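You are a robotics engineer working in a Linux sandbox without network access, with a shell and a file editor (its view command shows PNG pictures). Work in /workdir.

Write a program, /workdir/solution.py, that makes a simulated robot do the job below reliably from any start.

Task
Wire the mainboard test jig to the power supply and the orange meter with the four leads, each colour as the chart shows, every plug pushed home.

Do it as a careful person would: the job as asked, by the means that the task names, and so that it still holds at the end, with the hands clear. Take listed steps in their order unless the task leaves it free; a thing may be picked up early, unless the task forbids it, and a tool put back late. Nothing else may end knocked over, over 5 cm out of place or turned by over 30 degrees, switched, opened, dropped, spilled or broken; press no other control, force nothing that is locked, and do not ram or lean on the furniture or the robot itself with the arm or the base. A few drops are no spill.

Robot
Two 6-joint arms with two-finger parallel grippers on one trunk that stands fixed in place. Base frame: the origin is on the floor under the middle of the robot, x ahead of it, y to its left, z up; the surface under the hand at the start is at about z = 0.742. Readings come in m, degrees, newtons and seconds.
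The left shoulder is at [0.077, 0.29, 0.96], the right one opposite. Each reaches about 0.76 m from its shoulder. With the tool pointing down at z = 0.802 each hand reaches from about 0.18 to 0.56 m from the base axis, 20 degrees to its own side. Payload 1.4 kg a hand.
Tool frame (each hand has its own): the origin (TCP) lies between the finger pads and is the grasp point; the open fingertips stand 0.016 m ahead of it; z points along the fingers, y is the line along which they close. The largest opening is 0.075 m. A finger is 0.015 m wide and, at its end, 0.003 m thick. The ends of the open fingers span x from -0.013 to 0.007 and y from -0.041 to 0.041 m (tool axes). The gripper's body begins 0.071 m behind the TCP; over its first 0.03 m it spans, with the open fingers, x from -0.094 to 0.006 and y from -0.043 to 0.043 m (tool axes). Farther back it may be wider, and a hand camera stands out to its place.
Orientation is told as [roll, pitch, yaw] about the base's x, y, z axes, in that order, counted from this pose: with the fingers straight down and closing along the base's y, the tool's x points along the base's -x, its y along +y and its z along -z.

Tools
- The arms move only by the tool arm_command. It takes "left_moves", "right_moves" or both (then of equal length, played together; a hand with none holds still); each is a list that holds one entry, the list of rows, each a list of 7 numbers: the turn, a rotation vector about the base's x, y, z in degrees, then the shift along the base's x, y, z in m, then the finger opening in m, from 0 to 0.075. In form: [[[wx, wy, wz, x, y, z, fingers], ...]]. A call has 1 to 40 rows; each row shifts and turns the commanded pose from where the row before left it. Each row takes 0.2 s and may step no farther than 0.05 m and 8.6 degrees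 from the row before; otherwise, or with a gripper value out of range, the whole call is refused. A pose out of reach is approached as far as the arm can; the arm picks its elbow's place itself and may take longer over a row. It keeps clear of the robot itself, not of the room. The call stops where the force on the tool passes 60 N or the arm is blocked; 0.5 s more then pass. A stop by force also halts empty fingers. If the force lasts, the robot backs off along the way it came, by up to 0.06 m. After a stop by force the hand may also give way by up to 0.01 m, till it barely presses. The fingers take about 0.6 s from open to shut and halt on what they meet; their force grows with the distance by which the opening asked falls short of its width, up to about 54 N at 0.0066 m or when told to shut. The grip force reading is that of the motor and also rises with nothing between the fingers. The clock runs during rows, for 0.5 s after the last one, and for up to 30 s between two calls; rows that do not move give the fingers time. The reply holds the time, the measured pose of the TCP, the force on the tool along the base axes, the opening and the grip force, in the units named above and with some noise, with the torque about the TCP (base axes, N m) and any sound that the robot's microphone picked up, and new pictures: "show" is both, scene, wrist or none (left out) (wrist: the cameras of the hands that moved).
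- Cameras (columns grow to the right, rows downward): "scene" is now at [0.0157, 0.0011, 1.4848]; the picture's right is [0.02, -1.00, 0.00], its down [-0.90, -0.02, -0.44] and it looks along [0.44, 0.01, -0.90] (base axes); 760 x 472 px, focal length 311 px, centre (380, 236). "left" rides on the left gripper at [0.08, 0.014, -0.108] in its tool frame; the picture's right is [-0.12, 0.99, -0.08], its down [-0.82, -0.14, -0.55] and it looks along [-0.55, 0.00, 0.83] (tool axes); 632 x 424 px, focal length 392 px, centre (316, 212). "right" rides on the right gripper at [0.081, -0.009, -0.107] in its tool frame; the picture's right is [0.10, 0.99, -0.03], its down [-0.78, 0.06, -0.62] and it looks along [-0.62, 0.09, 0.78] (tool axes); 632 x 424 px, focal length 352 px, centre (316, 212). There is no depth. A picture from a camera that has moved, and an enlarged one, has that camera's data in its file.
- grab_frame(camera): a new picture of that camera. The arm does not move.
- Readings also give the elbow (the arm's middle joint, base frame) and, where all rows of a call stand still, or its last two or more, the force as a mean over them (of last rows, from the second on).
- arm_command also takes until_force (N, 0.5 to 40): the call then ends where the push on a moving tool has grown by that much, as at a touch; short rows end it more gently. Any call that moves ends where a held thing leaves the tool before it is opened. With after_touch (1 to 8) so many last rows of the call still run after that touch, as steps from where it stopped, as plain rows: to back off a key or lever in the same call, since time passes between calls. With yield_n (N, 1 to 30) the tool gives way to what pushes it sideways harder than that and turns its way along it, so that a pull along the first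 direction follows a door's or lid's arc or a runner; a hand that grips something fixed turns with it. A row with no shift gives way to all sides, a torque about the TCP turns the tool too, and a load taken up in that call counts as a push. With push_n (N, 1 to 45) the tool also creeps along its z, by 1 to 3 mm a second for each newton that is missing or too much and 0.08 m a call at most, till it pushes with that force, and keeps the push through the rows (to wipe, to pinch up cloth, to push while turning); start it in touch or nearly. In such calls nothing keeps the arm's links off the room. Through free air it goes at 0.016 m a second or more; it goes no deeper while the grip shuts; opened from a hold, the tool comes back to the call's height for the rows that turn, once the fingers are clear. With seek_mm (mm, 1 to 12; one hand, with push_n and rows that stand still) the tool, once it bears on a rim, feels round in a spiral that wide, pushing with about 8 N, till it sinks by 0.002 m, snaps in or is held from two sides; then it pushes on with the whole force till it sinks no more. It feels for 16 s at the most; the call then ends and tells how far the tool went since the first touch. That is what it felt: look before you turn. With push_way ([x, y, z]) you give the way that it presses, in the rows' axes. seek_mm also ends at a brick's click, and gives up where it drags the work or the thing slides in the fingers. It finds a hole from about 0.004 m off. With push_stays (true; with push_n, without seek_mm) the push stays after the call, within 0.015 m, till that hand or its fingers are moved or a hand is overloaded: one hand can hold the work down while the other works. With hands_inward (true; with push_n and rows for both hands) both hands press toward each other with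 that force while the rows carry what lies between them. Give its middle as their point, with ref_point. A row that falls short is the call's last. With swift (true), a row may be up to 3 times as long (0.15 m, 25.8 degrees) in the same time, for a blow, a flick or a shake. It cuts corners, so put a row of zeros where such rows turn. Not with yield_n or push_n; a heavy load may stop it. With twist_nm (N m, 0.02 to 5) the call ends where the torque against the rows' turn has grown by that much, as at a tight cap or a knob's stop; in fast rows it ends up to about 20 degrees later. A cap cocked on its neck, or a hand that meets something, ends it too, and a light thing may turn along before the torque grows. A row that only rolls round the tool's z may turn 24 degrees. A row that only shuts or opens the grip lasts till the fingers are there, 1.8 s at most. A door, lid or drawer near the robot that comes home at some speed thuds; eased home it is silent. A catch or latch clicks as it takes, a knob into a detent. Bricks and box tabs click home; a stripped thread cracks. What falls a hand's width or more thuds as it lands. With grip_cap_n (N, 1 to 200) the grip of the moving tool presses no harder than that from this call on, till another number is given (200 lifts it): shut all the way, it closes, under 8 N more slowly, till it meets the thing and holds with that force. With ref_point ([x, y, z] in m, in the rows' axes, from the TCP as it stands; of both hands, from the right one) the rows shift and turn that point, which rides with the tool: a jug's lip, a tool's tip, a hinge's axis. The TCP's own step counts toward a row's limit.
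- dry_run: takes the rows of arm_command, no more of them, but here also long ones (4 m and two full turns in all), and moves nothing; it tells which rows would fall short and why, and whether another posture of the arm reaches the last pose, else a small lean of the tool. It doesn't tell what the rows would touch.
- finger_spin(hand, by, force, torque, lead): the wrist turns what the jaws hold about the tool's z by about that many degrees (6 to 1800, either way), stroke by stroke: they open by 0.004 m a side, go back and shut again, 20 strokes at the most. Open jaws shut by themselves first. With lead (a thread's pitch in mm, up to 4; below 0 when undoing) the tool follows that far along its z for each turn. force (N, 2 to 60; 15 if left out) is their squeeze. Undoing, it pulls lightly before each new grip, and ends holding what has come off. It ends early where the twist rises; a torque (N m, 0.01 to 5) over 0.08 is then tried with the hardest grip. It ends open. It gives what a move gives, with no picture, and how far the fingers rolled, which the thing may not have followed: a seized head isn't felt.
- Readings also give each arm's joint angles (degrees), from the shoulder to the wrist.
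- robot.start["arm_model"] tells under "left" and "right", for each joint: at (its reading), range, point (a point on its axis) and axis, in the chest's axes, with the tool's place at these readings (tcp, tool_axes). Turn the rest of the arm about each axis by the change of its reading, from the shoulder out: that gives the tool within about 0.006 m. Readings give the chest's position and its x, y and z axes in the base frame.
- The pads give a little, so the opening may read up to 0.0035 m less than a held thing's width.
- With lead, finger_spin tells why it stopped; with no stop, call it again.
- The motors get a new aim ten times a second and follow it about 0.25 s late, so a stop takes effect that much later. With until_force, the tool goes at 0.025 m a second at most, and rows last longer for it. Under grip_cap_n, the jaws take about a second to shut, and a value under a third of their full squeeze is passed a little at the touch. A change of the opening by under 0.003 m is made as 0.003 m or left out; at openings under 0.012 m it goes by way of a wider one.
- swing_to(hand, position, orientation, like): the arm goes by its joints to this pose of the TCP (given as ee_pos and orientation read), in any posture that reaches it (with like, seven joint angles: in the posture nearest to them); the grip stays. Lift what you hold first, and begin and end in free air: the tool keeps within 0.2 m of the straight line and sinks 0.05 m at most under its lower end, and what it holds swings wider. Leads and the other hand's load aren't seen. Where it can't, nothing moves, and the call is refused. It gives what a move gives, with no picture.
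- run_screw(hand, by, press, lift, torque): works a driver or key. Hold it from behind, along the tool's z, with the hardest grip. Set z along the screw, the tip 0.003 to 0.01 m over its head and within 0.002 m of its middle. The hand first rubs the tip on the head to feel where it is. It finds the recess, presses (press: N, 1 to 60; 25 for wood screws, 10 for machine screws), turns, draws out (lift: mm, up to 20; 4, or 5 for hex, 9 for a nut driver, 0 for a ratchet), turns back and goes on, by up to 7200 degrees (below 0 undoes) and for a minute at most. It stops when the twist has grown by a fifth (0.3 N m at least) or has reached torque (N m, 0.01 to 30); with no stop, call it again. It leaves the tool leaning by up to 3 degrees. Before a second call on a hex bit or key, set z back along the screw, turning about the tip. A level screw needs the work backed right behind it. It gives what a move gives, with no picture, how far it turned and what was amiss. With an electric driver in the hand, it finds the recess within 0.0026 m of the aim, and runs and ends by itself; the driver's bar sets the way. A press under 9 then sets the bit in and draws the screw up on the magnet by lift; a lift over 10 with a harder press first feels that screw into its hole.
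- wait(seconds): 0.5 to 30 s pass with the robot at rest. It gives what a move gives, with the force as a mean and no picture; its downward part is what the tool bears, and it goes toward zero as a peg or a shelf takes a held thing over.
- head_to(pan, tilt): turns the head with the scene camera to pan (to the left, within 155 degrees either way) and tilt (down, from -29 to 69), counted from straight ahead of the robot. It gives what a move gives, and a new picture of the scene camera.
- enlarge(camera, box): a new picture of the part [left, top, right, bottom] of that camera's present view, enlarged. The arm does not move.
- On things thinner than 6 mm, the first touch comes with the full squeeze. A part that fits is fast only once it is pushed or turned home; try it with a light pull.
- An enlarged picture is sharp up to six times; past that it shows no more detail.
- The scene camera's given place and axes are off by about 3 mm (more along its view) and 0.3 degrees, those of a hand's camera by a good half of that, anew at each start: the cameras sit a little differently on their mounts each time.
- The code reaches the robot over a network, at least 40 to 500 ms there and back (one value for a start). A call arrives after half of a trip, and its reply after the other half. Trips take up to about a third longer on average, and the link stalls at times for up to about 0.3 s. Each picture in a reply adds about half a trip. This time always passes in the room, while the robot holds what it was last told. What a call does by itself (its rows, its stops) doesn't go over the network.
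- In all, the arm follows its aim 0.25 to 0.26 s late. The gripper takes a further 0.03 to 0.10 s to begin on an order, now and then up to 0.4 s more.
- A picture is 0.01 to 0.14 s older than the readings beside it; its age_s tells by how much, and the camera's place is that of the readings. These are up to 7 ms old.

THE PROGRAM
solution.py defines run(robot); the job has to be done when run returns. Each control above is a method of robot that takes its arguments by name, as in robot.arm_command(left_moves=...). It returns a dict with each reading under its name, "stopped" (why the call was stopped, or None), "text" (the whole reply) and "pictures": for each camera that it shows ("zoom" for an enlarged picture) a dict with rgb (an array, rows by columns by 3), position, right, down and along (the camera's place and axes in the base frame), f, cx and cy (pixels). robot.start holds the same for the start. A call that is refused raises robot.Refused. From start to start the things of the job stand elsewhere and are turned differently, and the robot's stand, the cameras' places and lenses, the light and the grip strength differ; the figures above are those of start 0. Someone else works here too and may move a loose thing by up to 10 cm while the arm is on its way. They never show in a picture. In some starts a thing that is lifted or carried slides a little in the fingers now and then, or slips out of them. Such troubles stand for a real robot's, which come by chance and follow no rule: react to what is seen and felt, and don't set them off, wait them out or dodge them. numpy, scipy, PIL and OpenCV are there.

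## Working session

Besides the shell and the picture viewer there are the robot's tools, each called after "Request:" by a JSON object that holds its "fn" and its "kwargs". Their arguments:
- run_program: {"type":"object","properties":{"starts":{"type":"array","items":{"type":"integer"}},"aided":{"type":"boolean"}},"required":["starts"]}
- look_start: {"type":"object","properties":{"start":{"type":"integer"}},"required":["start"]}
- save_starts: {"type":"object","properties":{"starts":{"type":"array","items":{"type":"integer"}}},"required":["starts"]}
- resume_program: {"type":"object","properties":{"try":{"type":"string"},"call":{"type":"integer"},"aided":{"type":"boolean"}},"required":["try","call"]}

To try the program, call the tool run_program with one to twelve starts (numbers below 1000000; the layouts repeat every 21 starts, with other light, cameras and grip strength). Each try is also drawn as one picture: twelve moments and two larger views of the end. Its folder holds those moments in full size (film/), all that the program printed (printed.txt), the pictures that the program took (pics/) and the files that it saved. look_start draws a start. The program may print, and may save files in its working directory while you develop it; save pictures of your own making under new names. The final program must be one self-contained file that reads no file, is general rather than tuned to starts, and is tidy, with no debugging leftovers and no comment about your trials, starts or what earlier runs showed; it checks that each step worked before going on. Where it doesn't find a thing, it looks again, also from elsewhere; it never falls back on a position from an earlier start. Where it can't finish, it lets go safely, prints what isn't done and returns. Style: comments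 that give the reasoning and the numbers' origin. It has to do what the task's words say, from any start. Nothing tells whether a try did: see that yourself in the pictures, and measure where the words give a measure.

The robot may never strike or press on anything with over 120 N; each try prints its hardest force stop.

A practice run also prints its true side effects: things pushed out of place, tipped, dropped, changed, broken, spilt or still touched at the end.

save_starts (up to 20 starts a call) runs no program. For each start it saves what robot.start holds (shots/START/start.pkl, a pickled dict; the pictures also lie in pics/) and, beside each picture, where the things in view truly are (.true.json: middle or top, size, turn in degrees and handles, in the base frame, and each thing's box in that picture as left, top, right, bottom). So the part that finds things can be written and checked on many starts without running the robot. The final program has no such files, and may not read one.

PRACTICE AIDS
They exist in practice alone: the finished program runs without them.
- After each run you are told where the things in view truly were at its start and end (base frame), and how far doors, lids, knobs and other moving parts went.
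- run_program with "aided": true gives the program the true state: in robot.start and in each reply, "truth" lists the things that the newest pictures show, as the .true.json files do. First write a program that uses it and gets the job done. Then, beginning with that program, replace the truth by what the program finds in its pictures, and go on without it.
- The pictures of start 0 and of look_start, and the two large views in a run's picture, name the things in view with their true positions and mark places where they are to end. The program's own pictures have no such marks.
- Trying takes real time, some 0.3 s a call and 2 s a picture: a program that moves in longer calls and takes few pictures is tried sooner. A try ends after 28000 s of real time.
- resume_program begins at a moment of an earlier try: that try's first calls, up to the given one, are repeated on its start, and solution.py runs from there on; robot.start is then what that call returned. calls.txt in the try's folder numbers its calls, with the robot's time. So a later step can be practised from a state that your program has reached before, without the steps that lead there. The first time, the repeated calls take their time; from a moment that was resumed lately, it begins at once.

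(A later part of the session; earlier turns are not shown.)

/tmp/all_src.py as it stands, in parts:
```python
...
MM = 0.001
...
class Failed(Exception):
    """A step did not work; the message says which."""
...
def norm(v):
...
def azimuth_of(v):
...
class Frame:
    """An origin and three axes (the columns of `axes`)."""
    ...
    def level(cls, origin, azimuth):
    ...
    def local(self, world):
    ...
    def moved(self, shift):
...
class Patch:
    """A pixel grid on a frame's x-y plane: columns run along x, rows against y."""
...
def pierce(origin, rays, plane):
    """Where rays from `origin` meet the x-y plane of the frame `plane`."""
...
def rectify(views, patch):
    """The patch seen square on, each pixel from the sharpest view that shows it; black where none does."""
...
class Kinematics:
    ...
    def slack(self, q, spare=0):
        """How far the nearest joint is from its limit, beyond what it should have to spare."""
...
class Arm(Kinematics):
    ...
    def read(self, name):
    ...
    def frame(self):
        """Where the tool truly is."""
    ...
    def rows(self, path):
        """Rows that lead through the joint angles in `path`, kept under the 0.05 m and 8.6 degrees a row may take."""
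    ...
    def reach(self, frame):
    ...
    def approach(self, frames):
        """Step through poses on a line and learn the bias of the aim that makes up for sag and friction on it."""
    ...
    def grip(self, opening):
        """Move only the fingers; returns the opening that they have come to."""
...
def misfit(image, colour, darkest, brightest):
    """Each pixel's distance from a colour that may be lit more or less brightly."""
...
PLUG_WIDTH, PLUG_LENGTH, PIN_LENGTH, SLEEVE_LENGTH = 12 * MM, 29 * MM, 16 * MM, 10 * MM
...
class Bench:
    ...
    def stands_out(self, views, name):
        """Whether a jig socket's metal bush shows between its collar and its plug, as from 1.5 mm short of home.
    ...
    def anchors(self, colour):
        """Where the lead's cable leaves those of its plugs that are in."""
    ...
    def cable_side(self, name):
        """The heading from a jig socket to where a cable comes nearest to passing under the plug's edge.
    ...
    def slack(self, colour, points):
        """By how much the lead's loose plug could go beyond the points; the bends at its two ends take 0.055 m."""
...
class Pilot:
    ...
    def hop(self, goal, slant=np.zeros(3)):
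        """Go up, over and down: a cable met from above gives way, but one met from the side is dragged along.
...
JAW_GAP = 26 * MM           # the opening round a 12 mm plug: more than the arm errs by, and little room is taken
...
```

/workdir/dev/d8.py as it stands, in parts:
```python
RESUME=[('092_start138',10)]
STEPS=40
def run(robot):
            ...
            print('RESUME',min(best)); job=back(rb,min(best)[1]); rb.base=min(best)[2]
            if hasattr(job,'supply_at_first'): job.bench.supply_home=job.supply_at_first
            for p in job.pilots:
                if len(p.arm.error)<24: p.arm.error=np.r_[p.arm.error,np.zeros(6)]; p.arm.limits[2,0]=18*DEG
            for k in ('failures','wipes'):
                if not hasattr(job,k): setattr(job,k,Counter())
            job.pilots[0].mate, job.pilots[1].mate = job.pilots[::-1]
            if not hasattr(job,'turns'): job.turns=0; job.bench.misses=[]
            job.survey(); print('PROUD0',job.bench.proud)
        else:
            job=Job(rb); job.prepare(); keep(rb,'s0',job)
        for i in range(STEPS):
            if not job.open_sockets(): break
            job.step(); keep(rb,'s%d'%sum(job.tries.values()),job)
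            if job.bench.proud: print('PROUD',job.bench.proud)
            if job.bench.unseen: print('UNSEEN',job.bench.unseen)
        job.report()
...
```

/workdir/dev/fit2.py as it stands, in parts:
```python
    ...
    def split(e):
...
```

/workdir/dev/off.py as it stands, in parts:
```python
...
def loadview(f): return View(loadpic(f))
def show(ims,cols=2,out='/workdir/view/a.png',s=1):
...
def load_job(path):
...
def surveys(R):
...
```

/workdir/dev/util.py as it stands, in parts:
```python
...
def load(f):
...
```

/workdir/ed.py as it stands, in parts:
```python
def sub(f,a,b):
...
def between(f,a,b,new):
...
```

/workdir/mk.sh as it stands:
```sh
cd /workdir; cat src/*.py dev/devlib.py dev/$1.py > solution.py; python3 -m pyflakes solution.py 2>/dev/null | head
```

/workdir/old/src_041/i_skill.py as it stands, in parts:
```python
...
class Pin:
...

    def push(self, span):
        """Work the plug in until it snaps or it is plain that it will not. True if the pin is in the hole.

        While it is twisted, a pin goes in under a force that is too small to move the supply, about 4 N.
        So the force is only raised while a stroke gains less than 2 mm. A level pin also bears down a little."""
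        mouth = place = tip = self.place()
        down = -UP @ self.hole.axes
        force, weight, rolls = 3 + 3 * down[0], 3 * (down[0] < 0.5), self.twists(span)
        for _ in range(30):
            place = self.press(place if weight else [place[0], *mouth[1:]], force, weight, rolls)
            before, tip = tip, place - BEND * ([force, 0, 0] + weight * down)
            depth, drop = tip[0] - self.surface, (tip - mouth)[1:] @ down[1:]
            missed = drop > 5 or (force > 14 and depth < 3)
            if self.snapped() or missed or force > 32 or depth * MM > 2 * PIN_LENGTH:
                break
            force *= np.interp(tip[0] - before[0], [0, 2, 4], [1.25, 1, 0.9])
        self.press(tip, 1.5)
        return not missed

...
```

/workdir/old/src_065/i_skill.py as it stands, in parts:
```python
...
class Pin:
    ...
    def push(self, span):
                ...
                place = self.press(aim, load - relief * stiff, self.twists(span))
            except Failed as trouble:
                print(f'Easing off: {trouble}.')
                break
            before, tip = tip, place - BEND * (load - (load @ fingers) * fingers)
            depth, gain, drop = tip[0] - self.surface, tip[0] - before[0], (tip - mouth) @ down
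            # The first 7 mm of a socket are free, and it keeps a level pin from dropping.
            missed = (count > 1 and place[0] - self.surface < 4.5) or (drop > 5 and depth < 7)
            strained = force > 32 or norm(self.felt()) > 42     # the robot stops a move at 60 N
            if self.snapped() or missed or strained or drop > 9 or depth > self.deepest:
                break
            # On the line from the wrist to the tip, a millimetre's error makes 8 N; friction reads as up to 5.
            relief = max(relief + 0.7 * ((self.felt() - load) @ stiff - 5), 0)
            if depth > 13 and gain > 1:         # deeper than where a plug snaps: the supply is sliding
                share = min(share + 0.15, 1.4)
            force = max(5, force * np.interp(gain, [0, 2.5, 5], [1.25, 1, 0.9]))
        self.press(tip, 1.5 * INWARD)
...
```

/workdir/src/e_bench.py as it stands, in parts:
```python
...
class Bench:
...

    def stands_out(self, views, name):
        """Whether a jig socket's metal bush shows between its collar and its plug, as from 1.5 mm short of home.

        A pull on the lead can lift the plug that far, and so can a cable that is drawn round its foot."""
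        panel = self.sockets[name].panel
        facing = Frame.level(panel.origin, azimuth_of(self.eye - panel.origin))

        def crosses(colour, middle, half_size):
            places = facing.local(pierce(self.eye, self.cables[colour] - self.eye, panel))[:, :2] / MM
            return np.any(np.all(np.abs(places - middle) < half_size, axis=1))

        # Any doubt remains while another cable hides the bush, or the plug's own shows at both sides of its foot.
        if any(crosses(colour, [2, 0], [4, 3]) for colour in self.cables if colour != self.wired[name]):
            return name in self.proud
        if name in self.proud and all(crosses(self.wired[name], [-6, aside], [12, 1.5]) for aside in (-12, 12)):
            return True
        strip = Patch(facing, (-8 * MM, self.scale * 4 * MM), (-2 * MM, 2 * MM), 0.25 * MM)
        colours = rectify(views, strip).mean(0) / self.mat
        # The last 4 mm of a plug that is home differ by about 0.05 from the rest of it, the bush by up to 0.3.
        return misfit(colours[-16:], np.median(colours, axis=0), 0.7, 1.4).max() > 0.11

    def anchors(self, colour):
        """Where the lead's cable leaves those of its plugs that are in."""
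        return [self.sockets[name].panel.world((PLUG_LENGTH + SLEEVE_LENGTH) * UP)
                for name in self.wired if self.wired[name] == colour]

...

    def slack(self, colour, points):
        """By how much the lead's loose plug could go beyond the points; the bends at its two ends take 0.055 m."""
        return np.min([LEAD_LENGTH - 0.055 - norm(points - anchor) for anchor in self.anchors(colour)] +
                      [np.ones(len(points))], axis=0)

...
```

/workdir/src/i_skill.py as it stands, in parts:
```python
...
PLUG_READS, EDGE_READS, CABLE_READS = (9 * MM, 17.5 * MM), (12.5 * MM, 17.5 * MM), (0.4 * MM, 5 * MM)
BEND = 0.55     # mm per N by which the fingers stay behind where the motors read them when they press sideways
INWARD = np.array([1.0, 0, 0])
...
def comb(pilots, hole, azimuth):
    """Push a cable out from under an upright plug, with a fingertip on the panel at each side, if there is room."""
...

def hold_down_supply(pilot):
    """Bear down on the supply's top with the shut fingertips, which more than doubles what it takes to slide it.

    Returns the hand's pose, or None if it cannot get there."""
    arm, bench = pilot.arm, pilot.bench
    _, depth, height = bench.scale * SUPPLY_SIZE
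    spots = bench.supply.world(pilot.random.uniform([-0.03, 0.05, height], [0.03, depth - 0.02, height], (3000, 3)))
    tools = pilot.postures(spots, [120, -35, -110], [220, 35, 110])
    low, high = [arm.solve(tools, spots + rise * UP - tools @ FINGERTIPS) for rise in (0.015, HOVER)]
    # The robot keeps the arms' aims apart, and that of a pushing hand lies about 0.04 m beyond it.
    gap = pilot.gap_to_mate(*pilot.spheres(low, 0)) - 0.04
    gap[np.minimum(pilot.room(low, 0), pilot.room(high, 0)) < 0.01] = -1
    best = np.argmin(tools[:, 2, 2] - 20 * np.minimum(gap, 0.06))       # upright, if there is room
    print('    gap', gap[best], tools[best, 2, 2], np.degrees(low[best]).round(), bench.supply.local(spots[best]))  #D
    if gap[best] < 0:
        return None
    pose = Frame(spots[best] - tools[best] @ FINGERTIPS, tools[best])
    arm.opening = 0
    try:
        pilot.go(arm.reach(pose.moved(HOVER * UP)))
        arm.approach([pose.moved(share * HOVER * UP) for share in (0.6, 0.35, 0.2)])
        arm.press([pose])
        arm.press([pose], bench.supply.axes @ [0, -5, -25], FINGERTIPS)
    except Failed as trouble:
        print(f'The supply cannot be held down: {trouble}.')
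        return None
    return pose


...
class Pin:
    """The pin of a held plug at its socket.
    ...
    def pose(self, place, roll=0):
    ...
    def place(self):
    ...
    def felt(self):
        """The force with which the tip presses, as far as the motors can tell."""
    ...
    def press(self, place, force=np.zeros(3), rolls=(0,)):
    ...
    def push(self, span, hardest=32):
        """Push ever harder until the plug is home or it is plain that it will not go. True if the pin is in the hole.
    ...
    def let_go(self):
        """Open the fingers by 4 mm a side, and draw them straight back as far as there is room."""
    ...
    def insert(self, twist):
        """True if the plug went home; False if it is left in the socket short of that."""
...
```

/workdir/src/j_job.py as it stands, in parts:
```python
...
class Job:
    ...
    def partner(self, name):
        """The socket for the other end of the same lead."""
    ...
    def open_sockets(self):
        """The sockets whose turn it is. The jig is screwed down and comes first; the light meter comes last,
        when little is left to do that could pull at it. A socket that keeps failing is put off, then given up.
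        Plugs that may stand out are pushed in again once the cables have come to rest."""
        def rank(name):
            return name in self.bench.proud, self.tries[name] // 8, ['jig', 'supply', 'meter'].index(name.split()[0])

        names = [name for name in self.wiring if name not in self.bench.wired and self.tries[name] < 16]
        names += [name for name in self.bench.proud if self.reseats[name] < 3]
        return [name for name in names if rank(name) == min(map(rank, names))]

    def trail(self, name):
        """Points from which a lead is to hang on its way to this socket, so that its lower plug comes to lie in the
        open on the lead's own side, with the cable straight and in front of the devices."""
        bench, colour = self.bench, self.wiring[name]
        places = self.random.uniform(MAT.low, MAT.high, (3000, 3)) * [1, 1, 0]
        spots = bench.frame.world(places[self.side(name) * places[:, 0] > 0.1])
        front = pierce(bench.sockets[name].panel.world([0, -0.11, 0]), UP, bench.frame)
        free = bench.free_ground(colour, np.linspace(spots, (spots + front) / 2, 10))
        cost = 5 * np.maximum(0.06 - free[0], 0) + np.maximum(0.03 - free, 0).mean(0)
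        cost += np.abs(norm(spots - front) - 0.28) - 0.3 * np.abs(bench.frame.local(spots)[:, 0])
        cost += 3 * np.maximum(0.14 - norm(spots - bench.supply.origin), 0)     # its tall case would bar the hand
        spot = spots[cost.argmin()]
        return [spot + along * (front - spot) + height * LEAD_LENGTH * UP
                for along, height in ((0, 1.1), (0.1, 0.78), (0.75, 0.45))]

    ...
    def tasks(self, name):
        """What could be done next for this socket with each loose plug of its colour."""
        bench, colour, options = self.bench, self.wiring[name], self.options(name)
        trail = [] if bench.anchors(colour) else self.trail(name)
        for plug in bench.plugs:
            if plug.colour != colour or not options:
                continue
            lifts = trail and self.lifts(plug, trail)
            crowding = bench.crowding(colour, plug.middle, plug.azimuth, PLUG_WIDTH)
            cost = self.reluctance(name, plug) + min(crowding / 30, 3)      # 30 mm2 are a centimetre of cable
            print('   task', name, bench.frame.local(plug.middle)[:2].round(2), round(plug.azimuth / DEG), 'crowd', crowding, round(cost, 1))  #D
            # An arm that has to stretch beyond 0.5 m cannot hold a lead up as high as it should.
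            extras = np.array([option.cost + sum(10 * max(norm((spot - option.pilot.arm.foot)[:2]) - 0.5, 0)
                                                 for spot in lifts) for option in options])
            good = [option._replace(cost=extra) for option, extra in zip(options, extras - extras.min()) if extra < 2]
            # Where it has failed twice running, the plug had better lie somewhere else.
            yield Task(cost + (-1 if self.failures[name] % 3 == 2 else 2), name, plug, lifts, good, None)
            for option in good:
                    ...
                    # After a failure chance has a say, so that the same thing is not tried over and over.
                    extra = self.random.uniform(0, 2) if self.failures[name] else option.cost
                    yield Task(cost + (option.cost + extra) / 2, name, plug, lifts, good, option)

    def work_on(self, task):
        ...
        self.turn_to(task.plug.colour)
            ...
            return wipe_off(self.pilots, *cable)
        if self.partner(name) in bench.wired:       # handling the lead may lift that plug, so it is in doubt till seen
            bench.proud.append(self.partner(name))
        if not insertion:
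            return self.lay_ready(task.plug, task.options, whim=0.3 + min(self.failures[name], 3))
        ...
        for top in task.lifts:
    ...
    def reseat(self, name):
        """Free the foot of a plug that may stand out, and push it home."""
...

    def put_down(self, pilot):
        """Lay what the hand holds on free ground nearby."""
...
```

```bash
cd /workdir && cat > t79.py <<'EOF'
exec(open('dev/off.py').read())
D=pickle.load(open('/tmp/feet.pkl','rb'))
for hs in ([4,3],[5,4],[6,5]):
    hid=[np.any(np.all(np.abs(d['places']-[2,0])<hs,axis=1)) for d in D]
    print(hs,'hidden',sum(hid),'of',len(D),'last',sum(h for h,d in zip(hid,D) if d['last']),[(d['n'],d['name'],d['at'],round(float(d['change']),2)) for d,h in zip(D,hid) if not h and d['change']>0.075])
EOF
python3 t79.py; grep -n "proud\|reseat\|\.pins\|comb\|cable_side\|hardest" src/*.py; sed -n 1,45p src/e_bench.py
```

```text
[4, 3] hidden 37 of 471 last 1 [('130', 'jig TEST', 621, 0.08), ('130', 'jig TEST', 694, 0.08), ('131', 'jig TEST', 794, 0.39), ('138', 'jig 19 V', 370, 0.08), ('138', 'jig 19 V', 614, 0.15), ('138', 'jig 19 V', 684, 0.14), ('138', 'jig 19 V', 747, 0.15), ('99', 'jig TEST', 368, 0.08), ('60', 'jig REF', 874, 0.08), ('60', 'jig REF', 943, 0.1)]
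[5, 4] hidden 50 of 471 last 2 [('130', 'jig TEST', 621, 0.08), ('130', 'jig TEST', 694, 0.08), ('138', 'jig 19 V', 370, 0.08), ('138', 'jig 19 V', 614, 0.15), ('138', 'jig 19 V', 684, 0.14), ('138', 'jig 19 V', 747, 0.15), ('99', 'jig TEST', 368, 0.08), ('60', 'jig REF', 874, 0.08), ('60', 'jig REF', 943, 0.1)]
[6, 5] hidden 50 of 471 last 2 [('130', 'jig TEST', 621, 0.08), ('130', 'jig TEST', 694, 0.08), ('138', 'jig 19 V', 370, 0.08), ('138', 'jig 19 V', 614, 0.15), ('138', 'jig 19 V', 684, 0.14), ('138', 'jig 19 V', 747, 0.15), ('99', 'jig TEST', 368, 0.08), ('60', 'jig REF', 874, 0.08), ('60', 'jig REF', 943, 0.1)]
src/a_geom.py:69:    """Every combination of the given values, as one flat array for each range."""
src/e_bench.py:41:        self.unseen, self.proud = [], []        # the sockets whose plugs did not show, and whose plugs may stand out
src/e_bench.py:43:        self.wired, self.pins, self.snapped = {}, {}, {}
src/e_bench.py:232:        self.proud = [name for name in self.wired if 'jig' in name and self.stands_out(views, name)]
src/e_bench.py:262:            return name in self.proud
src/e_bench.py:263:        if name in self.proud and all(crosses(self.wired[name], [-6, aside], [12, 1.5]) for aside in (-12, 12)):
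src/e_bench.py:321:    def cable_side(self, name):
src/h_hold.py:28:    if name in bench.proud:         # a plug that stands there already is to be taken by its faces
src/h_hold.py:29:        pins = bench.pins[name].axes @ turn([1, 0, 0], np.arange(4) * 90 * DEG)
src/h_hold.py:46:        if name in bench.proud:     # the steeper the fingers, the harder they can push
src/i_skill.py:163:def comb(pilots, hole, azimuth):
src/i_skill.py:172:            print('  comb', pilot.arm.side, round(azimuth / DEG), aside, lean, camera_ahead)  #D
src/i_skill.py:343:    def push(self, span, hardest=32):
src/i_skill.py:367:            strained = force > hardest or norm(self.felt()) > 42     # the robot stops a move at 60 N
src/i_skill.py:455:    def reseat(self):
src/i_skill.py:466:            print('  reseat', self.arm.read('grip_width'), self.place().round(1))  #D
src/i_skill.py:468:            self.push(14, hardest=17)       # no snap will tell when it is there, so it gets what a stiff socket takes
src/j_job.py:18:        self.wiring, self.tries, self.wipes, self.reseats, self.turns = {}, Counter(), Counter(), Counter(), 0
src/j_job.py:61:            return name in self.bench.proud, self.tries[name] // 8, ['jig', 'supply', 'meter'].index(name.split()[0])
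src/j_job.py:64:        names += [name for name in self.bench.proud if self.reseats[name] < 3]
src/j_job.py:261:            bench.proud.append(self.partner(name))
src/j_job.py:278:        bench.wired[name], bench.pins[name] = task.plug.colour, insertion.pin
src/j_job.py:280:    def reseat(self, name):
src/j_job.py:282:        self.reseats[name] += 1
src/j_job.py:283:        comb(self.pilots, self.bench.sockets[name].panel.origin, self.bench.cable_side(name))
src/j_job.py:286:            for insertion in self.options(name)[:self.reseats[name]][-1:]:      # another way each time
src/j_job.py:287:                print('reseat', name, insertion.pilot.arm.side, round(insertion.cost, 1), insertion.hold.axes[0].round(2))  #D
src/j_job.py:288:                Pin(insertion, self.bench.sockets[name].panel.origin).reseat()
src/j_job.py:289:                self.bench.proud.remove(name)       # unless the next survey shows otherwise
src/j_job.py:324:        tasks = [task for name in names if not angle and name not in self.bench.proud for task in self.tasks(name)]
src/j_job.py:335:            elif name in self.bench.proud:
src/j_job.py:336:                self.reseat(name)
src/j_job.py:350:                  f'the plug in {name} may stand out' if name in self.bench.proud else
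# ---------------------------------------------------------------- the bench

# Sizes of the equipment, measured in rectified pictures. They all vary together by a few percent,
# so each is multiplied by the scale that the length of the jig's row of sockets gives.
JIG_SOCKETS, JIG_HEIGHT = np.array([-103, -44, 44, 103]) * MM, 28 * MM
METER_SOCKETS, METER_HEIGHT = np.array([-26, 0, 26]) * MM, 32 * MM
SUPPLY_SOCKETS, SUPPLY_SOCKET_HEIGHT = np.array([-35.1, 0, 35.1]) * MM, 33 * MM
SUPPLY_SIZE = np.array([112, 145, 126]) * MM
SUPPLY_RIM = 2 * MM                         # by this much its panel stands out of the blue case
SUPPLY_PIVOT = np.array([0, 0.13, 0])       # what the supply turns about when its front is pushed aside
RING_RADIUS = 8.5 * MM
PLUG_WIDTH, PLUG_LENGTH, PIN_LENGTH, SLEEVE_LENGTH = 12 * MM, 29 * MM, 16 * MM, 10 * MM
LEAD_LENGTH = 0.465         # between the middles of its plugs; the one size that does not vary
ARCH_HEIGHT = 0.13          # how high a cable rises from a plug that stands in the jig or the meter

# The sockets from left to right, on the bench as on the chart.
SOCKET_NAMES = ['supply -', 'supply EARTH', 'supply +', 'jig 19 V', 'jig GND', 'jig REF', 'jig TEST',
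                'meter A', 'meter COM', 'meter V']

BASE = Frame(np.zeros(3), np.eye(3))
BASE_PLATE = Box(BASE, [-0.1, -0.43, 0.75], [0.16, 0.43, 0.87])      # the robot's, on which both arms stand
MAT = Box(BASE, [-0.41, -0.25, -1], [0.41, -0.03, 1])       # its part in front of the devices, in the bench's frame

Socket = namedtuple('Socket', 'panel colour')       # the panel's origin is the hole, its z points out of it
# A plug that lies on the bench: the middle of its body, the heading of its pin, and how clearly it shows.
Plug = namedtuple('Plug', 'colour middle azimuth score')


class Bench:
    """What the scene camera has found.

    `frame` lies on the bench top under the middle of the jig's sockets: x runs along them to the
    right, y toward the wall. `supply` lies under the middle of the supply's front panel, y into the case."""

    def __init__(self, link):
        self.link = link
        self.height = 0.742         # good to about 0.01 m; calibrating an arm measures it
        self.sockets, self.plugs = {}, []
        self.supply_home = None     # where the supply stood at first
        self.misses = []            # the places where a grip has failed
        self.unseen, self.proud = [], []        # the sockets whose plugs did not show, and whose plugs may stand out
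        # By socket: its plug's colour and frame, and whether that was heard to go home.
        self.wired, self.pins, self.snapped = {}, {}, {}

    def photograph(self, points, focal=1150, pan=0):
```

```bash
cd /workdir && cat ed.py; cat > e81.py <<'EOF'
import sys,re; sys.path.insert(0,'/workdir'); from ed import *
def cut(f,a,b,new=''):
    p='/workdir/src/%s.py'%f; s=open(p).read(); i=s.index(a); k=s.index(b,i) if b else len(s); open(p,'w').write(s[:i]+new+s[k:])
cut('e_bench','    def stands_out(','    def anchors(','''    def stands_out(self, views, name):
        """Whether the plug in a jig socket has been lifted, or soon will be.

        A pull on the lead can do that, and a cable that is pinched under the plug's edge levers it up in minutes."""
        panel, own = self.sockets[name].panel, self.wired[name]
        facing = Frame.level(panel.origin, azimuth_of(self.eye - panel.origin))

        def crosses(colour, middle, half_size):
            places = facing.local(pierce(self.eye, self.cables[colour] - self.eye, panel))[:, :2] / MM
            return np.any(np.all(np.abs(places - middle) < half_size, axis=1))

        # An arching cable keeps to one side of its plug. A pinched one shows at both, just clear of the collar.
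        if all(crosses(own, [-6, aside], [12, 1.5]) for aside in (-12, 12)):
            return True
        # From 1.5 mm short of home the socket's metal bush shows. While another cable hides it, nothing new is known.
        if any(crosses(colour, [2, 0], [5, 4]) for colour in self.cables if colour != own):
            return name in self.proud
        strip = Patch(facing, (-8 * MM, self.scale * 4 * MM), (-2 * MM, 2 * MM), 0.25 * MM)
        colours = rectify(views, strip).mean(0) / self.mat
        # The last 4 mm of a plug that is home differ by 0.1 at most from the rest of it, the bush by up to 0.3.
        return misfit(colours[-16:], np.median(colours, axis=0), 0.7, 1.4).max() > 0.12

''')
cut('e_bench','    def cable_side(','    def slack(')
cut('i_skill','def comb(','def hold_down_supply(')
cut('i_skill','    def reseat(',None,'''    def draw_out(self):
        """Take hold of an upright plug that is in its socket, and pull ever harder until it comes out."""
        grasp = self.pose([PIN_LENGTH / MM, 0, 3])      # 3 mm farther between the fingers, in case they fall short
        way = [grasp.moved(-back * MM * grasp.axes[:, 2]) for back in (45, 32, 22, 14, 8, 4, 0)]
        self.arm.opening = JAW_GAP
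        self.pilot.hop(self.arm.reach(way[0]))
        self.arm.approach(way[1:])
        if PLUG_READS[0] < self.arm.grip(0) < EDGE_READS[0]:        # any wider, and a cable is caught with it
            print('  draw', self.arm.read('grip_width'), self.place().round(1))  #D
            seat = place = self.place()
            for force in np.arange(3, 26, 1.5):         # a socket holds with up to 20 N
                self.press([self.CLEAR, 0, 0])
                return
        self.let_go()
        raise Failed('its plug could not be drawn out')


''')
sub('i_skill','''                self.press([self.CLEAR, 0, 0])
                return
''','''                rise = seat[0] - self.press(seat, -force * INWARD, (6, -6, 0))[0]
                if rise - BEND * force > PIN_LENGTH / MM / 2:       # the socket's outer half does not grip
                    self.press(seat - 30 * INWARD)
                    return
''')
sub('i_skill','''            seat = place = self.place()
''','''            seat = self.place()
''')
sub('i_skill','def push(self, span, hardest=32):','def push(self, span):')
sub('i_skill','force > hardest or norm(self.felt()) > 42     #','force > 32 or norm(self.felt()) > 42         #')
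sub('h_hold','''        if name in bench.proud:     # the steeper the fingers, the harder they can push
''','''        if name in bench.proud:     # the steeper the fingers, the less the wrist gives under the pull
''')
sub('j_job','self.wipes, self.reseats, self.turns','self.wipes, self.unplugs, self.turns')
cut('j_job','''        when little is left to do that could pull at it.''','    def trail(','''        when little is left to do that could pull at it. A socket that keeps failing is put off, then given up.
        A plug that stands out is seen to at once, before more cables arch over it."""
        def rank(name):
            device = ['jig', 'supply', 'meter'].index(name.split()[0])
            return name not in self.bench.proud, self.tries[name] // 8, device

        names = [name for name in self.wiring if name not in self.bench.wired and self.tries[name] < 16]
        names += [name for name in self.bench.proud if self.unplugs[name] < 4 and self.tries[name] < 12]
        return [name for name in names if rank(name) == min(map(rank, names))]

''')
cut('j_job','        if self.partner(name) in bench.wired: ','        if not insertion:')
cut('j_job','    def reseat(','    def put_down(','''    def unplug(self, name):
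        """Draw out a plug that stands out, to be put in anew: a mere push would leave a pinched cable under it."""
        self.unplugs[name] += 1
        colour = self.bench.wired.pop(name)     # while it is taken hold of, it is no obstacle
        try:
            options = self.options(name)
            if not options:
                raise Failed('neither arm reaches its plug')
            insertion = options[self.failures[name] % len(options)]     # another way after each failure
            print('unplug', name, insertion.pilot.arm.side, round(insertion.cost, 1), insertion.hold.axes[0].round(2))  #D
            Pin(insertion, self.bench.sockets[name].panel.origin).draw_out()
            insertion.pilot.hold = insertion.hold
        except Failed:
            self.bench.wired[name] = colour     # unless the next survey shows otherwise
            raise

''')
sub('j_job','self.reseat(name)','self.unplug(name)')
EOF
python3 e81.py; tail -32 src/i_skill.py; head -5 src/j_job.py; tail -4 old/src_092/i_skill.py | cat -A | cut -c1-60
```

```text
def sub(f,a,b):
    f='/workdir/src/'+f+'.py'; s=open(f).read(); assert s.count(a)==1,(f,a,s.count(a)); open(f,'w').write(s.replace(a,b))
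def between(f,a,b,new):
    f='/workdir/src/'+f+'.py'; s=open(f).read(); i=s.index(a); j=s.index(b,i) if b else len(s); open(f,'w').write(s[:i]+new+s[j:])
                    remedy()
                    if not self.push(40):
                        self.press([self.CLEAR, *self.place()[1:]])
                        raise Failed('the pin came out of the hole again')
            self.draw_back()
        except Failed as trouble:
            # A plug that is in has to be left there: pulling at it would lift the meter out of its cradle.
            if not self.pilot.hold or self.place()[0] < self.surface + 5:
                raise
            print(f'Leaving the plug as it is: {trouble}.')
        self.let_go()
        return self.snapped()

    def draw_out(self):
        """Take hold of an upright plug that is in its socket, and pull ever harder until it comes out."""
        grasp = self.pose([PIN_LENGTH / MM, 0, 3])      # 3 mm farther between the fingers, in case they fall short
        way = [grasp.moved(-back * MM * grasp.axes[:, 2]) for back in (45, 32, 22, 14, 8, 4, 0)]
        self.arm.opening = JAW_GAP
        self.pilot.hop(self.arm.reach(way[0]))
        self.arm.approach(way[1:])
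        if PLUG_READS[0] < self.arm.grip(0) < EDGE_READS[0]:        # any wider, and a cable is caught with it
            print('  draw', self.arm.read('grip_width'), self.place().round(1))  #D
            seat = self.place()
            for force in np.arange(3, 26, 1.5):         # a socket holds with up to 20 N
                rise = seat[0] - self.press(seat, -force * INWARD, (6, -6, 0))[0]
                if rise - BEND * force > PIN_LENGTH / MM / 2:       # the socket's outer half does not grip
                    self.press(seat - 30 * INWARD)
                    return
        self.let_go()
        raise Failed('its plug could not be drawn out')


# ---------------------------------------------------------------- the job


# `lifts` are the places over which a loose lead is to be held up. `options` are the good ways into the socket, and
# `insertion` is the one to take, or None if the plug is first to be laid ready for them.
            self.surface = self.place()[0] - place[0]$
            self.push(14, hardest=17)       # no snap will t
        finally:$
            self.let_go()$
```

```bash
cd /workdir && cat > e82.py <<'EOF'
import sys,re; sys.path.insert(0,'/workdir'); from ed import *
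between('i_skill','            seat = self.place()\n','        self.let_go()\n        raise Failed(\'its plug could','''            seat = place = self.place()
            for force in np.arange(3, 26, 1.5):         # a socket holds with up to 20 N
                place = self.press(seat + (place - seat) * INWARD, -force * INWARD, (6, -6, 0))
                if self.arm.read('grip_width') < PLUG_READS[0]:
                    break
                if seat[0] - place[0] - BEND * force > PIN_LENGTH / MM:
                    self.press(seat - 35 * INWARD)
                    return
            self.press(place)
''')
sub('j_job','''            insertion.pilot.hold = insertion.hold
''','''            insertion.pilot.hold, self.link.pops = insertion.hold, 0    # that pop casts no doubt on other plugs
''')
sub('j_job','''if self.failures[name] else option.cost''','''if self.failures[name] + self.unplugs[name] else option.cost''')
EOF
python3 e82.py; sed -i "s/            job.survey(); print('PROUD0'/            job.unplugs=Counter(); job.survey(); print('PROUD0'/" dev/d8.py; bash mk.sh d8; awk 'length>120 && !/#D$/' src/*.py
```

```text
(no output)
```

Request:
{"fn": "resume_program", "kwargs": {"try": "092_start138", "call": 706}}

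```text
start 138: the program ran to its end; ended at 1438 s after 113 calls; force stops 0; side effects: none; picture: runs/094_start138/film.png
truly, at the start (base frame, m): red patch lead middle [0.447, 0.115, 0.74]; red banana plug middle [0.451, 0.343, 0.74], turned -22.0 degrees; red banana plug middle [0.511, -0.076, 0.74], turned 41.0 degrees; yellow patch lead middle [0.436, 0.025, 0.739]; yellow banana plug middle [0.36, 0.227, 0.74], turned 43.0 degrees; yellow banana plug middle [0.44, -0.209, 0.74], turned 3.0 degrees; black patch lead middle [0.396, 0.196, 0.737]; black banana plug middle [0.37, 0.413, 0.74], turned -38.0 degrees; black banana plug middle [0.397, -0.018, 0.74], turned -36.0 degrees; blue patch lead middle [0.303, 0.051, 0.736]; blue banana plug middle [0.323, 0.264, 0.74], turned -38.0 degrees; blue banana plug middle [0.384, -0.16, 0.74], turned 3.0 degrees; small power supply middle [0.553, 0.424, 0.797], turned -103.0 degrees; orange meter middle [0.599, -0.155, 0.752], turned -87.0 degrees
truly, at the end (base frame, m): red patch lead middle [0.475, 0.305, 0.766]; red banana plug middle [0.531, 0.233, 0.77], turned 175.0 degrees; red banana plug middle [0.475, 0.407, 0.767], turned -103.0 degrees; yellow patch lead middle [0.531, -0.095, 0.789]; yellow banana plug middle [0.543, 0.031, 0.77], turned -118.0 degrees; yellow banana plug middle [0.548, -0.184, 0.773], turned 122.0 degrees; black patch lead middle [0.449, 0.318, 0.773]; black banana plug middle [0.535, 0.175, 0.77], turned 141.0 degrees; black banana plug middle [0.491, 0.474, 0.767], turned 76.0 degrees; blue patch lead middle [0.526, -0.006, 0.782]; blue banana plug middle [0.547, -0.158, 0.774], turned 55.0 degrees; blue banana plug middle [0.54, 0.088, 0.77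], turned -66.0 degrees
```

```bash
cd /workdir && cut -c1-180 runs/094_start138/printed.txt | grep -v "^ *$"; cat > t80.py <<'EOF'
exec(open('dev/off.py').read())
ims=[]
R='runs/'+sys.argv[1]; j=load_job(sorted(glob.glob(R+'/s*.pkl'))[0]); b=j.bench
for g in surveys(R)[int(sys.argv[2]):]:
    V=[loadview(f) for f in g]
    panel=b.sockets['jig 19 V'].panel
    im=np.uint8(np.clip(rectify(V,Patch(panel,(-0.28,0.1),(-0.22,0.08),0.8*MM)),0,255)).copy()
    cv2.putText(im,os.path.basename(g[0])[:3],(5,20),0,0.6,(255,0,255),2); ims.append(im)
show(ims,3)
EOF
python3 t80.py 094_start138 0
```

```text
RESUME (0.0, '/workdir/runs/092_start138/s10.pkl', 706)
PROUD0 ['jig 19 V']
unplug jig 19 V left 2.0 [0.87 0.   0.48]
  draw 0.0108 [15.9  0.6  3.6]
    press [15.9  0.6  3.6] -3 0 [15.1  1.6  4.6] [-7. -0. -9.]
    press [15.1  0.6  3.6] -4.5 0 [14.1  1.6  5.1] [-2.  0. -6.]
    press [14.1  0.6  3.6] -6 0 [13.1  1.8  5.4] [ 3. -0. -4.]
    press [13.1  0.6  3.6] -7.5 0 [12.3  1.7  5.9] [ 8. -1. -3.]
    press [12.3  0.6  3.6] -9 0 [11.   1.7  5.9] [10. -0.  1.]
    press [11.   0.6  3.6] -10.5 0 [9.9 1.7 6.4] [11. -0. -0.]
    press [9.9 0.6 3.6] -12 0 [8.  1.5 7. ] [ 8. -1. -4.]
    press [8.  0.6 3.6] -13.5 0 [4.3 1.9 7.3] [ 7. -1. -5.]
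  [731] heard pop stopped None
    press [4.3 0.6 3.6] -15 0 [-47.6  -2.8  43.4] [ 1. -1.  0.]
    press [-19.1   0.6   3.6] 0 0 [-17.4   1.9   5.5] [3. 0. 2.]
Clearing away: the left arm fell short.
['left hand out of reach, approached as far as the arm can: row 3 (row 3: joint 4 at its end (1 is at the shoulder); short by 0.01 m and 0.0 degrees)']
['left hand out of reach, approached as far as the arm can: row 1 (row 1: joint 4 at its end (1 is at the shoulder); short by 0.005 m and 2.0 degrees)']
Clearing away: the left arm fell short.
['left hand out of reach, approached as far as the arm can: row 1 (row 1: joint 4 at its end (1 is at the shoulder); short by 0.006 m and 0.0 degrees)']
['left hand out of reach, approached as far as the arm can: row 1 (row 1: joint 4 at its end (1 is at the shoulder); short by 0.005 m and 2.0 degrees)']
Clearing away: the left arm fell short.
['left hand out of reach, approached as far as the arm can: row 1 (row 1: joint 4 at its end (1 is at the shoulder); short by 0.006 m and 0.0 degrees)']
  [744] heard None stopped stopped in row 4 (left hand): the arm was blocked; the commanded pose is now the measured one
Clearing away: stopped in row 4 (left hand): the arm was blocked; the commanded pose is now the measured one.
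KEPT s11 at call 753 t 0 cpu 9
   task jig 19 V [-0.02 -0.08] 93 crowd 8 1.3
jig 19 V red [-0.02 -0.08] ('left', 0.3, array([0.87, 0.  , 0.48]))
  touch -4 [ 0.1  0.1 -1.5] [-2.1, 1.6, 3.1]
  grip 0.0108 [-1.2  0.5 -1.2] [-4.6, 3.0, 2.9]
  ring red 0.77 [-0.8  1.6  0. ] [-0.1  1.5 -0.4]
    press [ -4   0 -10] 0 0 [ -3.6   0.1 -10.4] [-2. -0. -1.]
    press [ -2   0 -10] 0 0 [ -1.7   0.7 -10.8] [-2.  1. -1.]
    press [  0   0 -10] 0 0 [-0.9 -0.5 -9.2] [-3. -0. -2.]
    press [  2   0 -10] 0 0 [-0.6 -0.7 -7.6] [-4.  2. -3.]
    press [ -0.6   0.  -10. ] 2.5 0 [-0.2 -0.5 -8.6] [-2. -0.  1.]
    press [ -0.6   0.  -10. ] 2.5 0 [-0.2 -0.5 -8.6] [-1. -0.  1.]
    press [-0.6  0.  -8.6] 2.5 0 [-0.3 -0.1 -8.3] [-4. -0. -2.]
    press [-0.6  0.  -7.2] 2.5 0 [-0.   0.1 -7.4] [-5.  0. -3.]
    press [-0.6 -0.  -5.8] 2.5 0 [-0.1  0.3 -5.8] [-4.  1. -5.]
    press [-0.1  0.3 -5.8] 4 0 [ 0.3  0.6 -5.5] [-8.  0. -3.]
    press [-2.1 -0.  -5.8] 0 0 [-3.  -0.  -4.5] [ 0. -1.  1.]
    press [-0.6 -0.  -5.8] 2.5 0 [ 0.1 -0.4 -6.6] [-7.  1. -2.]
    press [-0.6  0.1 -4.4] 2.5 0 [-0.   0.6 -5.8] [-7.  1. -3.]
    press [-0.6 -0.  -3. ] 2.5 0 [ 0.2  0.4 -4.9] [-6. -1. -4.]
    press [-0.6 -0.1 -1.6] 2.5 0 [ 0.9  0.3 -1.9] [-1. -0. -1.]
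    press [-0.6 -0.3 -0.2] 2.5 0 [ 1.  -0.4 -1.7] [-3.  0. -1.]
    press [-0.6 -0.2  1.2] 2.5 0 [ 2.5 -0.  -0.8] [-2. -1. -2.]
    press [-0.6 -0.2  2.6] 2.5 0 [ 3.2 -0.7 -0.9] [-3.  0. -2.]
    press [ 3.2 -0.7 -0.9] 4 0 [ 4.8 -0.5 -1.6] [-2. -1.  3.]
    rolls -8.0 6.0
    press [ 4.8 -0.5 -1.6] 5 0 [ 6.7 -0.9 -1.7] [-2. -0.  4.]
    press [ 6.7 -0.5 -1.6] 6.2 0 [ 8.7 -0.5 -2.1] [-4.  0.  4.]
    press [ 8.7 -0.5 -1.6] 6.8 0 [10.4 -0.3 -2. ] [-2. -1.  4.]
    press [10.4 -0.5 -1.6] 7.6 0 [11.8 -0.5 -2.4] [-6.  0.  4.]
    press [11.8 -0.5 -1.6] 8.7 0 [14.   0.1 -2.8] [-11.   0.  -2.]
    press [14.  -0.5 -1.6] 9.3 0 [16.  -0.5 -3.3] [-9. -1.  1.]
  [806] heard snap stopped None
    press [16.  -0.5 -1.6] 10.1 0 [18.1  0.2 -3.9] [-10.   0.   0.]
    press [18.1 -0.5 -1.6] 12.8 0 [19.9  0.2 -4.1] [-15.  -2.  -2.]
    press [14.5  0.2 -1.1] 1.5 0 [14.   0.2  0.1] [ 0.  0. -3.]
KEPT s12 at call 819 t 0 cpu 14
All eight plugs are home.
```

View /workdir/view/a.png

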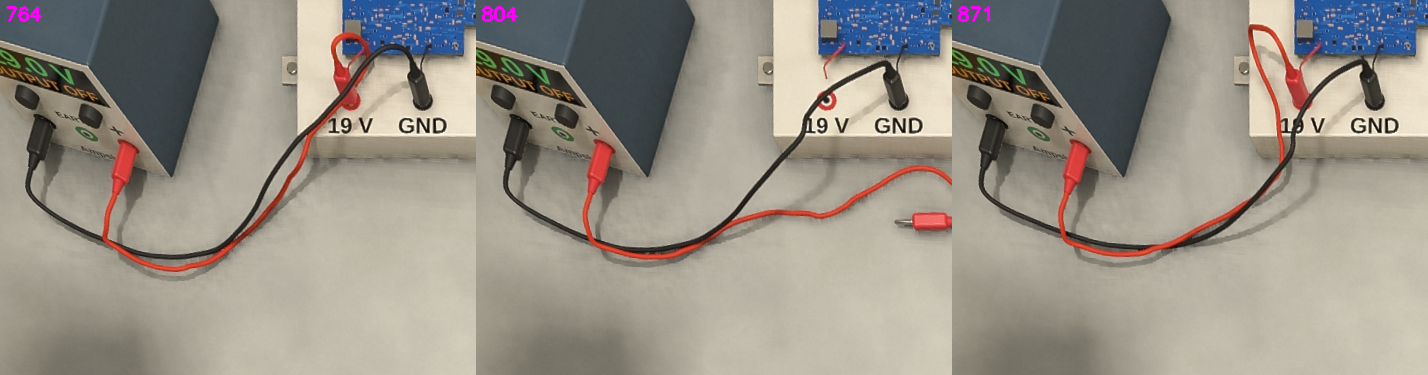

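```bash
cd /workdir && cat > t81.py <<'EOF'
exec(open('dev/off.py').read())
R='runs/094_start138'
L=pickle.load(open(R+'/log.pkl','rb')); j=load_job(R+'/s11.pkl'); arm=j.pilots[0].arm
print(np.degrees(arm.limits).T)
for i,(n,a,r) in enumerate(L):
    if 21<i<42 and 'left_ee_pos' in r:
        j.link.readings=r; rows=np.array(a['left_moves'][0]) if 'left_moves' in a else np.zeros((1,7))
        print(i,n,len(rows),rows[:,:6].sum(0).round(2),np.degrees(arm.q).round(),j.bench.frame.local(arm.frame().origin).round(3),r['left_wrist_force'],r['left_grip_width'],r.get('heard'),[l[60:200] for l in r['text'].split('\n') if 'reach' in l or 'stopped' in l])
EOF
python3 t81.py; ls runs/094_start138/film
```

```text
[[-100.      -87.9894   18.      -74.2267  -88.     -118.    ]
 [ 100.      118.0106  161.2221  101.7733   88.      118.    ]]
22 arm_command 5 [-0.27 -1.53 -0.01  0.   -0.    0.01] [ -8.  35. 120. -37.  -1.  -1.] [-0.104 -0.007  0.056] [-0.1, -0.2, -10.8] 0.0108 None []
23 arm_command 5 [-0.27 -1.53 -0.01  0.   -0.    0.01] [ -8.  35. 120. -37.  -1.  -1.] [-0.104 -0.007  0.058] [-4.0, -0.8, -7.8] 0.0108 None []
24 arm_command 5 [-0.27 -1.54 -0.01  0.   -0.    0.01] [ -8.  34. 120. -37.  -1.  -1.] [-0.104 -0.007  0.062] [-4.9, 0.0, -6.8] 0.0108 None []
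25 arm_command 5 [-0.27 -1.54 -0.01  0.   -0.    0.01] [ -9.  33. 119. -46.  -0.  -1.] [-0.094  0.021  0.11 ] [-0.1, -0.7, -1.3] 0.0108 pop []
26 arm_command 4 [ 2.26 15.38 -0.02 -0.04  0.01 -0.04] [ -8.  29. 120. -31.  -0.  -0.] [-0.105 -0.008  0.084] [2.0, -0.1, -2.8] 0.0108 None []
27 arm_command 2 [0. 0. 0. 0. 0. 0.] [ -8.  29. 120. -31.  -0.  -0.] [-0.105 -0.008  0.084] [2.7, 0.0, -2.5] 0.0108 None []
28 arm_command 9 [-0.   -0.03 -0.    0.    0.    0.09] [ -8.  14. 116.  -5.   3.  -1.] [-0.098 -0.031  0.146] [1.7, -5.8, -12.3] 0.0108 None []
29 arm_command 29 [16.21 82.72  0.07 -0.13  0.03 -0.05] [-9. 50. 53. 81. -0. -2.] [-0.107 -0.071  0.104] [9.5, -7.6, -2.2] 0.0108 None []
30 arm_command 2 [0. 0. 0. 0. 0. 0.] [-9. 50. 53. 81.  0. -2.] [-0.106 -0.072  0.104] [8.9, -7.1, -2.5] 0.0108 None []
31 arm_command 7 [ 0.   -0.   -0.    0.    0.    0.06] [-10.  49.  52.  83.   0.  -2.] [-0.105 -0.07   0.117] [15.9, -7.3, -6.1] 0.0108 None ['w 3 (row 3: joint 4 at its end (1 is at the shoulder); short by 0.01 m and 0.0 degrees)']
32 arm_command 8 [ 4.56 25.   -0.25 -0.09  0.02 -0.01] [-10.  49.  53.  82.   0.  -2.] [-0.105 -0.072  0.115] [15.6, -8.3, -5.7] 0.0108 None ['w 1 (row 1: joint 4 at its end (1 is at the shoulder); short by 0.005 m and 2.0 degrees)']
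33 arm_command 2 [0. 0. 0. 0. 0. 0.] [-10.  49.  53.  82.   0.  -2.] [-0.105 -0.073  0.114] [15.8, -8.6, -5.8] 0.0108 None []
34 arm_command 7 [ 0.   -0.   -0.    0.    0.    0.05] [-10.  49.  53.  82.   0.  -2.] [-0.105 -0.073  0.115] [16.0, -9.9, -7.1] 0.0108 None ['w 1 (row 1: joint 4 at its end (1 is at the shoulder); short by 0.006 m and 0.0 degrees)']
35 arm_command 8 [ 4.67 24.63 -0.4  -0.09  0.   -0.02] [-10.  48.  55.  81.   1.  -2.] [-0.105 -0.076  0.111] [19.6, -11.1, -6.4] 0.0108 None ['w 1 (row 1: joint 4 at its end (1 is at the shoulder); short by 0.005 m and 2.0 degrees)']
36 arm_command 2 [0. 0. 0. 0. 0. 0.] [-9. 48. 55. 81.  0. -2.] [-0.106 -0.076  0.113] [11.2, -7.3, -5.0] 0.0264 None []
37 arm_command 5 [ 0.   -0.   -0.    0.    0.    0.03] [-10.  48.  55.  81.   0.  -3.] [-0.106 -0.077  0.113] [20.9, -8.1, -7.2] 0.0264 None ['w 1 (row 1: joint 4 at its end (1 is at the shoulder); short by 0.006 m and 0.0 degrees)']
38 arm_command 23 [ -3.97 -63.58   7.53  -0.18   0.07   0.4 ] [-9. 40. 61. 70.  2. -4.] [-0.098 -0.052  0.135] [-5.5, 1.2, -0.4] 0.0258 None ['nded pose is now the measured one']
39 arm_command 5 [ 0.   -0.   -0.    0.    0.    0.01] [-9. 40. 59. 78.  1. -3.] [-0.106 -0.071  0.148] [0.0, -0.9, -2.3] 0.0258 None []
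40 arm_command 22 [ -2.23 -56.89   7.24  -0.19   0.07   0.37] [ -1. -28.  59.  88.  -2.  -1.] [-0.183 -0.258  0.511] [-0.4, -0.8, 3.4] 0.0258 None []
41 head_to 1 [0. 0. 0. 0. 0. 0.] [ -1. -28.  59.  89.  -2.  -1.] [-0.183 -0.258  0.51 ] [0.2, -0.4, 2.9] 0.0258 None []
00_1265s.png
01_1265s.png
02_1266s.png
03_1266s.png
04_1333s.png
05_1333s.png
06_1403s.png
07_1403s.png
08_1436s.png
09_1436s.png
10_1438s.png
11_1438s.png
```

```bash
cd /workdir && sed -i -e "s/^RESUME=.*/RESUME=[('092_start138',2)]/" -e "s/^STEPS=40/STEPS=4/" dev/d8.py; bash mk.sh d8
```

```text
(no output)
```

Request:
{"fn": "resume_program", "kwargs": {"try": "092_start138", "call": 237}}

```text
start 138: the program ran to its end; ended at 997 s after 349 calls; force stops 0; side effects: none; picture: runs/095_start138/film.png
truly, at the start (base frame, m): red patch lead middle [0.447, 0.115, 0.74]; red banana plug middle [0.451, 0.343, 0.74], turned -22.0 degrees; red banana plug middle [0.511, -0.076, 0.74], turned 41.0 degrees; yellow patch lead middle [0.436, 0.025, 0.739]; yellow banana plug middle [0.36, 0.227, 0.74], turned 43.0 degrees; yellow banana plug middle [0.44, -0.209, 0.74], turned 3.0 degrees; black patch lead middle [0.396, 0.196, 0.737]; black banana plug middle [0.37, 0.413, 0.74], turned -38.0 degrees; black banana plug middle [0.397, -0.018, 0.74], turned -36.0 degrees; blue patch lead middle [0.303, 0.051, 0.736]; blue banana plug middle [0.323, 0.264, 0.74], turned -38.0 degrees; blue banana plug middle [0.384, -0.16, 0.74], turned 3.0 degrees; small power supply middle [0.553, 0.424, 0.797], turned -103.0 degrees; orange meter middle [0.599, -0.155, 0.752], turned -87.0 degrees
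truly, at the end (base frame, m): red patch lead middle [0.363, 0.243, 0.744]; red banana plug middle [0.345, 0.175, 0.74], turned 32.0 degrees; red banana plug middle [0.336, 0.408, 0.74], turned -54.0 degrees; yellow patch lead middle [0.522, -0.096, 0.784]; yellow banana plug middle [0.367, -0.217, 0.74], turned -48.0 degrees; yellow banana plug middle [0.543, 0.031, 0.77], turned 143.0 degrees; black patch lead middle [0.378, 0.218, 0.737]; black banana plug middle [0.376, 0.447, 0.74], turned -25.0 degrees; black banana plug middle [0.393, -0.013, 0.74], turned -15.0 degrees; blue patch lead middle [0.456, 0.098, 0.761]; blue banana plug middle [0.392, -0.075, 0.741], turned 165.0 degrees; blue banana plug middle [0.54, 0.088, 0.77], turned -66.0 degrees
truly, parts that move: door lever turns from 0 (shut) to 40 (open) degrees: -0 at the start, -0 to -0 on the way, -0 at the end
```

```bash
cd /workdir && cut -c1-150 runs/095_start138/printed.txt | grep -v "^ *$" | awk '/^    press/{n++; next} {if(n)print "    ("n" presses)"; n=0; print}'; python3 t80.py 095_start138 0
```

```text
RESUME (0.0, '/workdir/runs/092_start138/s2.pkl', 237)
PROUD0 ['jig 19 V']
unplug jig 19 V left 2.7 [0.87 0.   0.48]
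  draw 0.0106 [16.5  0.5  2.1]
    (6 presses)
  [260] heard pop stopped None
    (3 presses)
  touch 2 [-0.  -0.2  2.8] [-1.2, 0.3, 2.0]
KEPT s3 at call 286 t 0 cpu 8
   task jig 19 V [-0.32 -0.16] 67 crowd 456 4.0
   task jig GND [-0.32 -0.15] 65 crowd 376 8.7
   task jig GND [ 0.13 -0.15] 267 crowd 176 8.8
   task jig TEST [-0.16 -0.05] 101 crowd 16 0.5
   task jig TEST [-0.12 -0.16] 103 crowd 200 3.0
jig TEST yellow [-0.16 -0.05] None
  stage left 2.74 0 [-0.162 -0.054 -0.197 -0.123] 101 61
  touch -4 [ 0.1 -0.2 -1. ] [-3.4, 0.2, 7.7]
  grip 0.0106 [-0.  -0.3 -0.6] [-2.1, -0.4, 5.1]
  touch 2 [-0.8  0.2  0.7] [-0.1, 0.7, 1.2]
KEPT s4 at call 324 t 0 cpu 21
   task jig 19 V [-0.32 -0.16] 67 crowd 452 4.0
   task jig 19 V [ 0.   -0.18] 111 crowd 120 4.0
   task jig GND [-0.32 -0.15] 65 crowd 376 8.7
   task jig GND [ 0.13 -0.15] 267 crowd 172 8.8
   task jig TEST [-0.2  -0.12] 114 crowd 8 0.8
   task jig TEST [-0.12 -0.16] 77 crowd 108 3.5
jig TEST yellow [-0.2  -0.12] ('left', 0.4, array([0.87, 0.  , 0.48]))
  touch -4 [ 0.5  0.1 -1.6] [-1.4, -0.7, 5.0]
  grip 0.0106 [-2.5  0.1 -1.5] [3.2, -2.4, 3.0]
  dangle [-0.12 -0.14  0.54] [ 0. -0. -0.] [-0.   -0.05 -0.01] [-26.  -4.  49.  87. -37.  84.] -0.54
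  dangle [ 0.35 -0.18  0.51] [-0.  0. -0.] [-0.03 -0.03 -0.02] [-67.  35.  32.  28. -32. 107.] -0.09
  dangle [ 0.33 -0.18  0.36] [-0.  0. -0.] [-0.03 -0.03 -0.02] [-67.  29.  72.  -2. -39. 106.] -0.14
  dangle [ 0.16 -0.13  0.21] [ 0. -0. -0.] [-0.02 -0.04 -0.03] [-59.  30.  91.  13. -60.  91.] -0.36
  ring yellow 0.69 [-0.4  0.6  0. ] [-0.1  0.2 -0.3]
    (16 presses)
    rolls -8.0 6.0
    (5 presses)
  [377] heard snap stopped None
    (3 presses)
KEPT s5 at call 390 t 0 cpu 35
   task jig 19 V [-0.32 -0.16] 67 crowd 460 4.0
   task jig 19 V [ 0.   -0.18] 111 crowd 28 1.9
   task jig GND [-0.32 -0.15] 65 crowd 372 8.7
   task jig GND [ 0.13 -0.15] 267 crowd 160 8.8
jig 19 V red [ 0.   -0.18] ('left', 0.0, array([0.87, 0.  , 0.48]))
  touch -4 [ 0.3  0.6 -1.2] [-2.4, 2.9, 3.4]
  rolled -25.0 [-2.   1.1  1.9] [-2.4, 1.5, 3.2]
  squared 0.0108 [ 2.   0.5 -0.9] [4.9, -4.3, 3.2]
  grip 0.0108 [ 2.   0.5 -0.9] [4.9, -4.3, 3.2]
  dangle [-0.32 -0.14  0.54] [-0. -0.  0.] [ 0.03 -0.03 -0.02] [  0.   5.  43.  94. -64.  77.] -0.37
  dangle [-0.35 -0.2   0.51] [-0.  0.  0.] [ 0.04 -0.03 -0.01] [  7.  -9.  64.  85. -62.  67.] -0.38
  dangle [-0.32 -0.19  0.36] [-0. -0. -0.] [ 0.02 -0.03 -0.03] [  3.  -6.  89.  85. -59.  70.] -0.53
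  dangle [-0.16 -0.13  0.21] [-0. -0.  0.] [-0.01 -0.04 -0.03] [-23.  17.  94.  75. -51.  75.] -0.65
  ring red 0.64 [-1.1 -0.2  0. ] [-0.4 -0.4 -0.4]
    (120 presses)
jig 19 V: the pin did not find the hole.
  touch 2 [-1.8  0.4  2.4] [-2.7, 0.9, 0.7]
KEPT s6 at call 586 t 0 cpu 49
Not done: supply - has no plug; supply + has no plug; jig 19 V has no plug; jig GND has no plug; meter COM has no plug; meter V has no plug.
```

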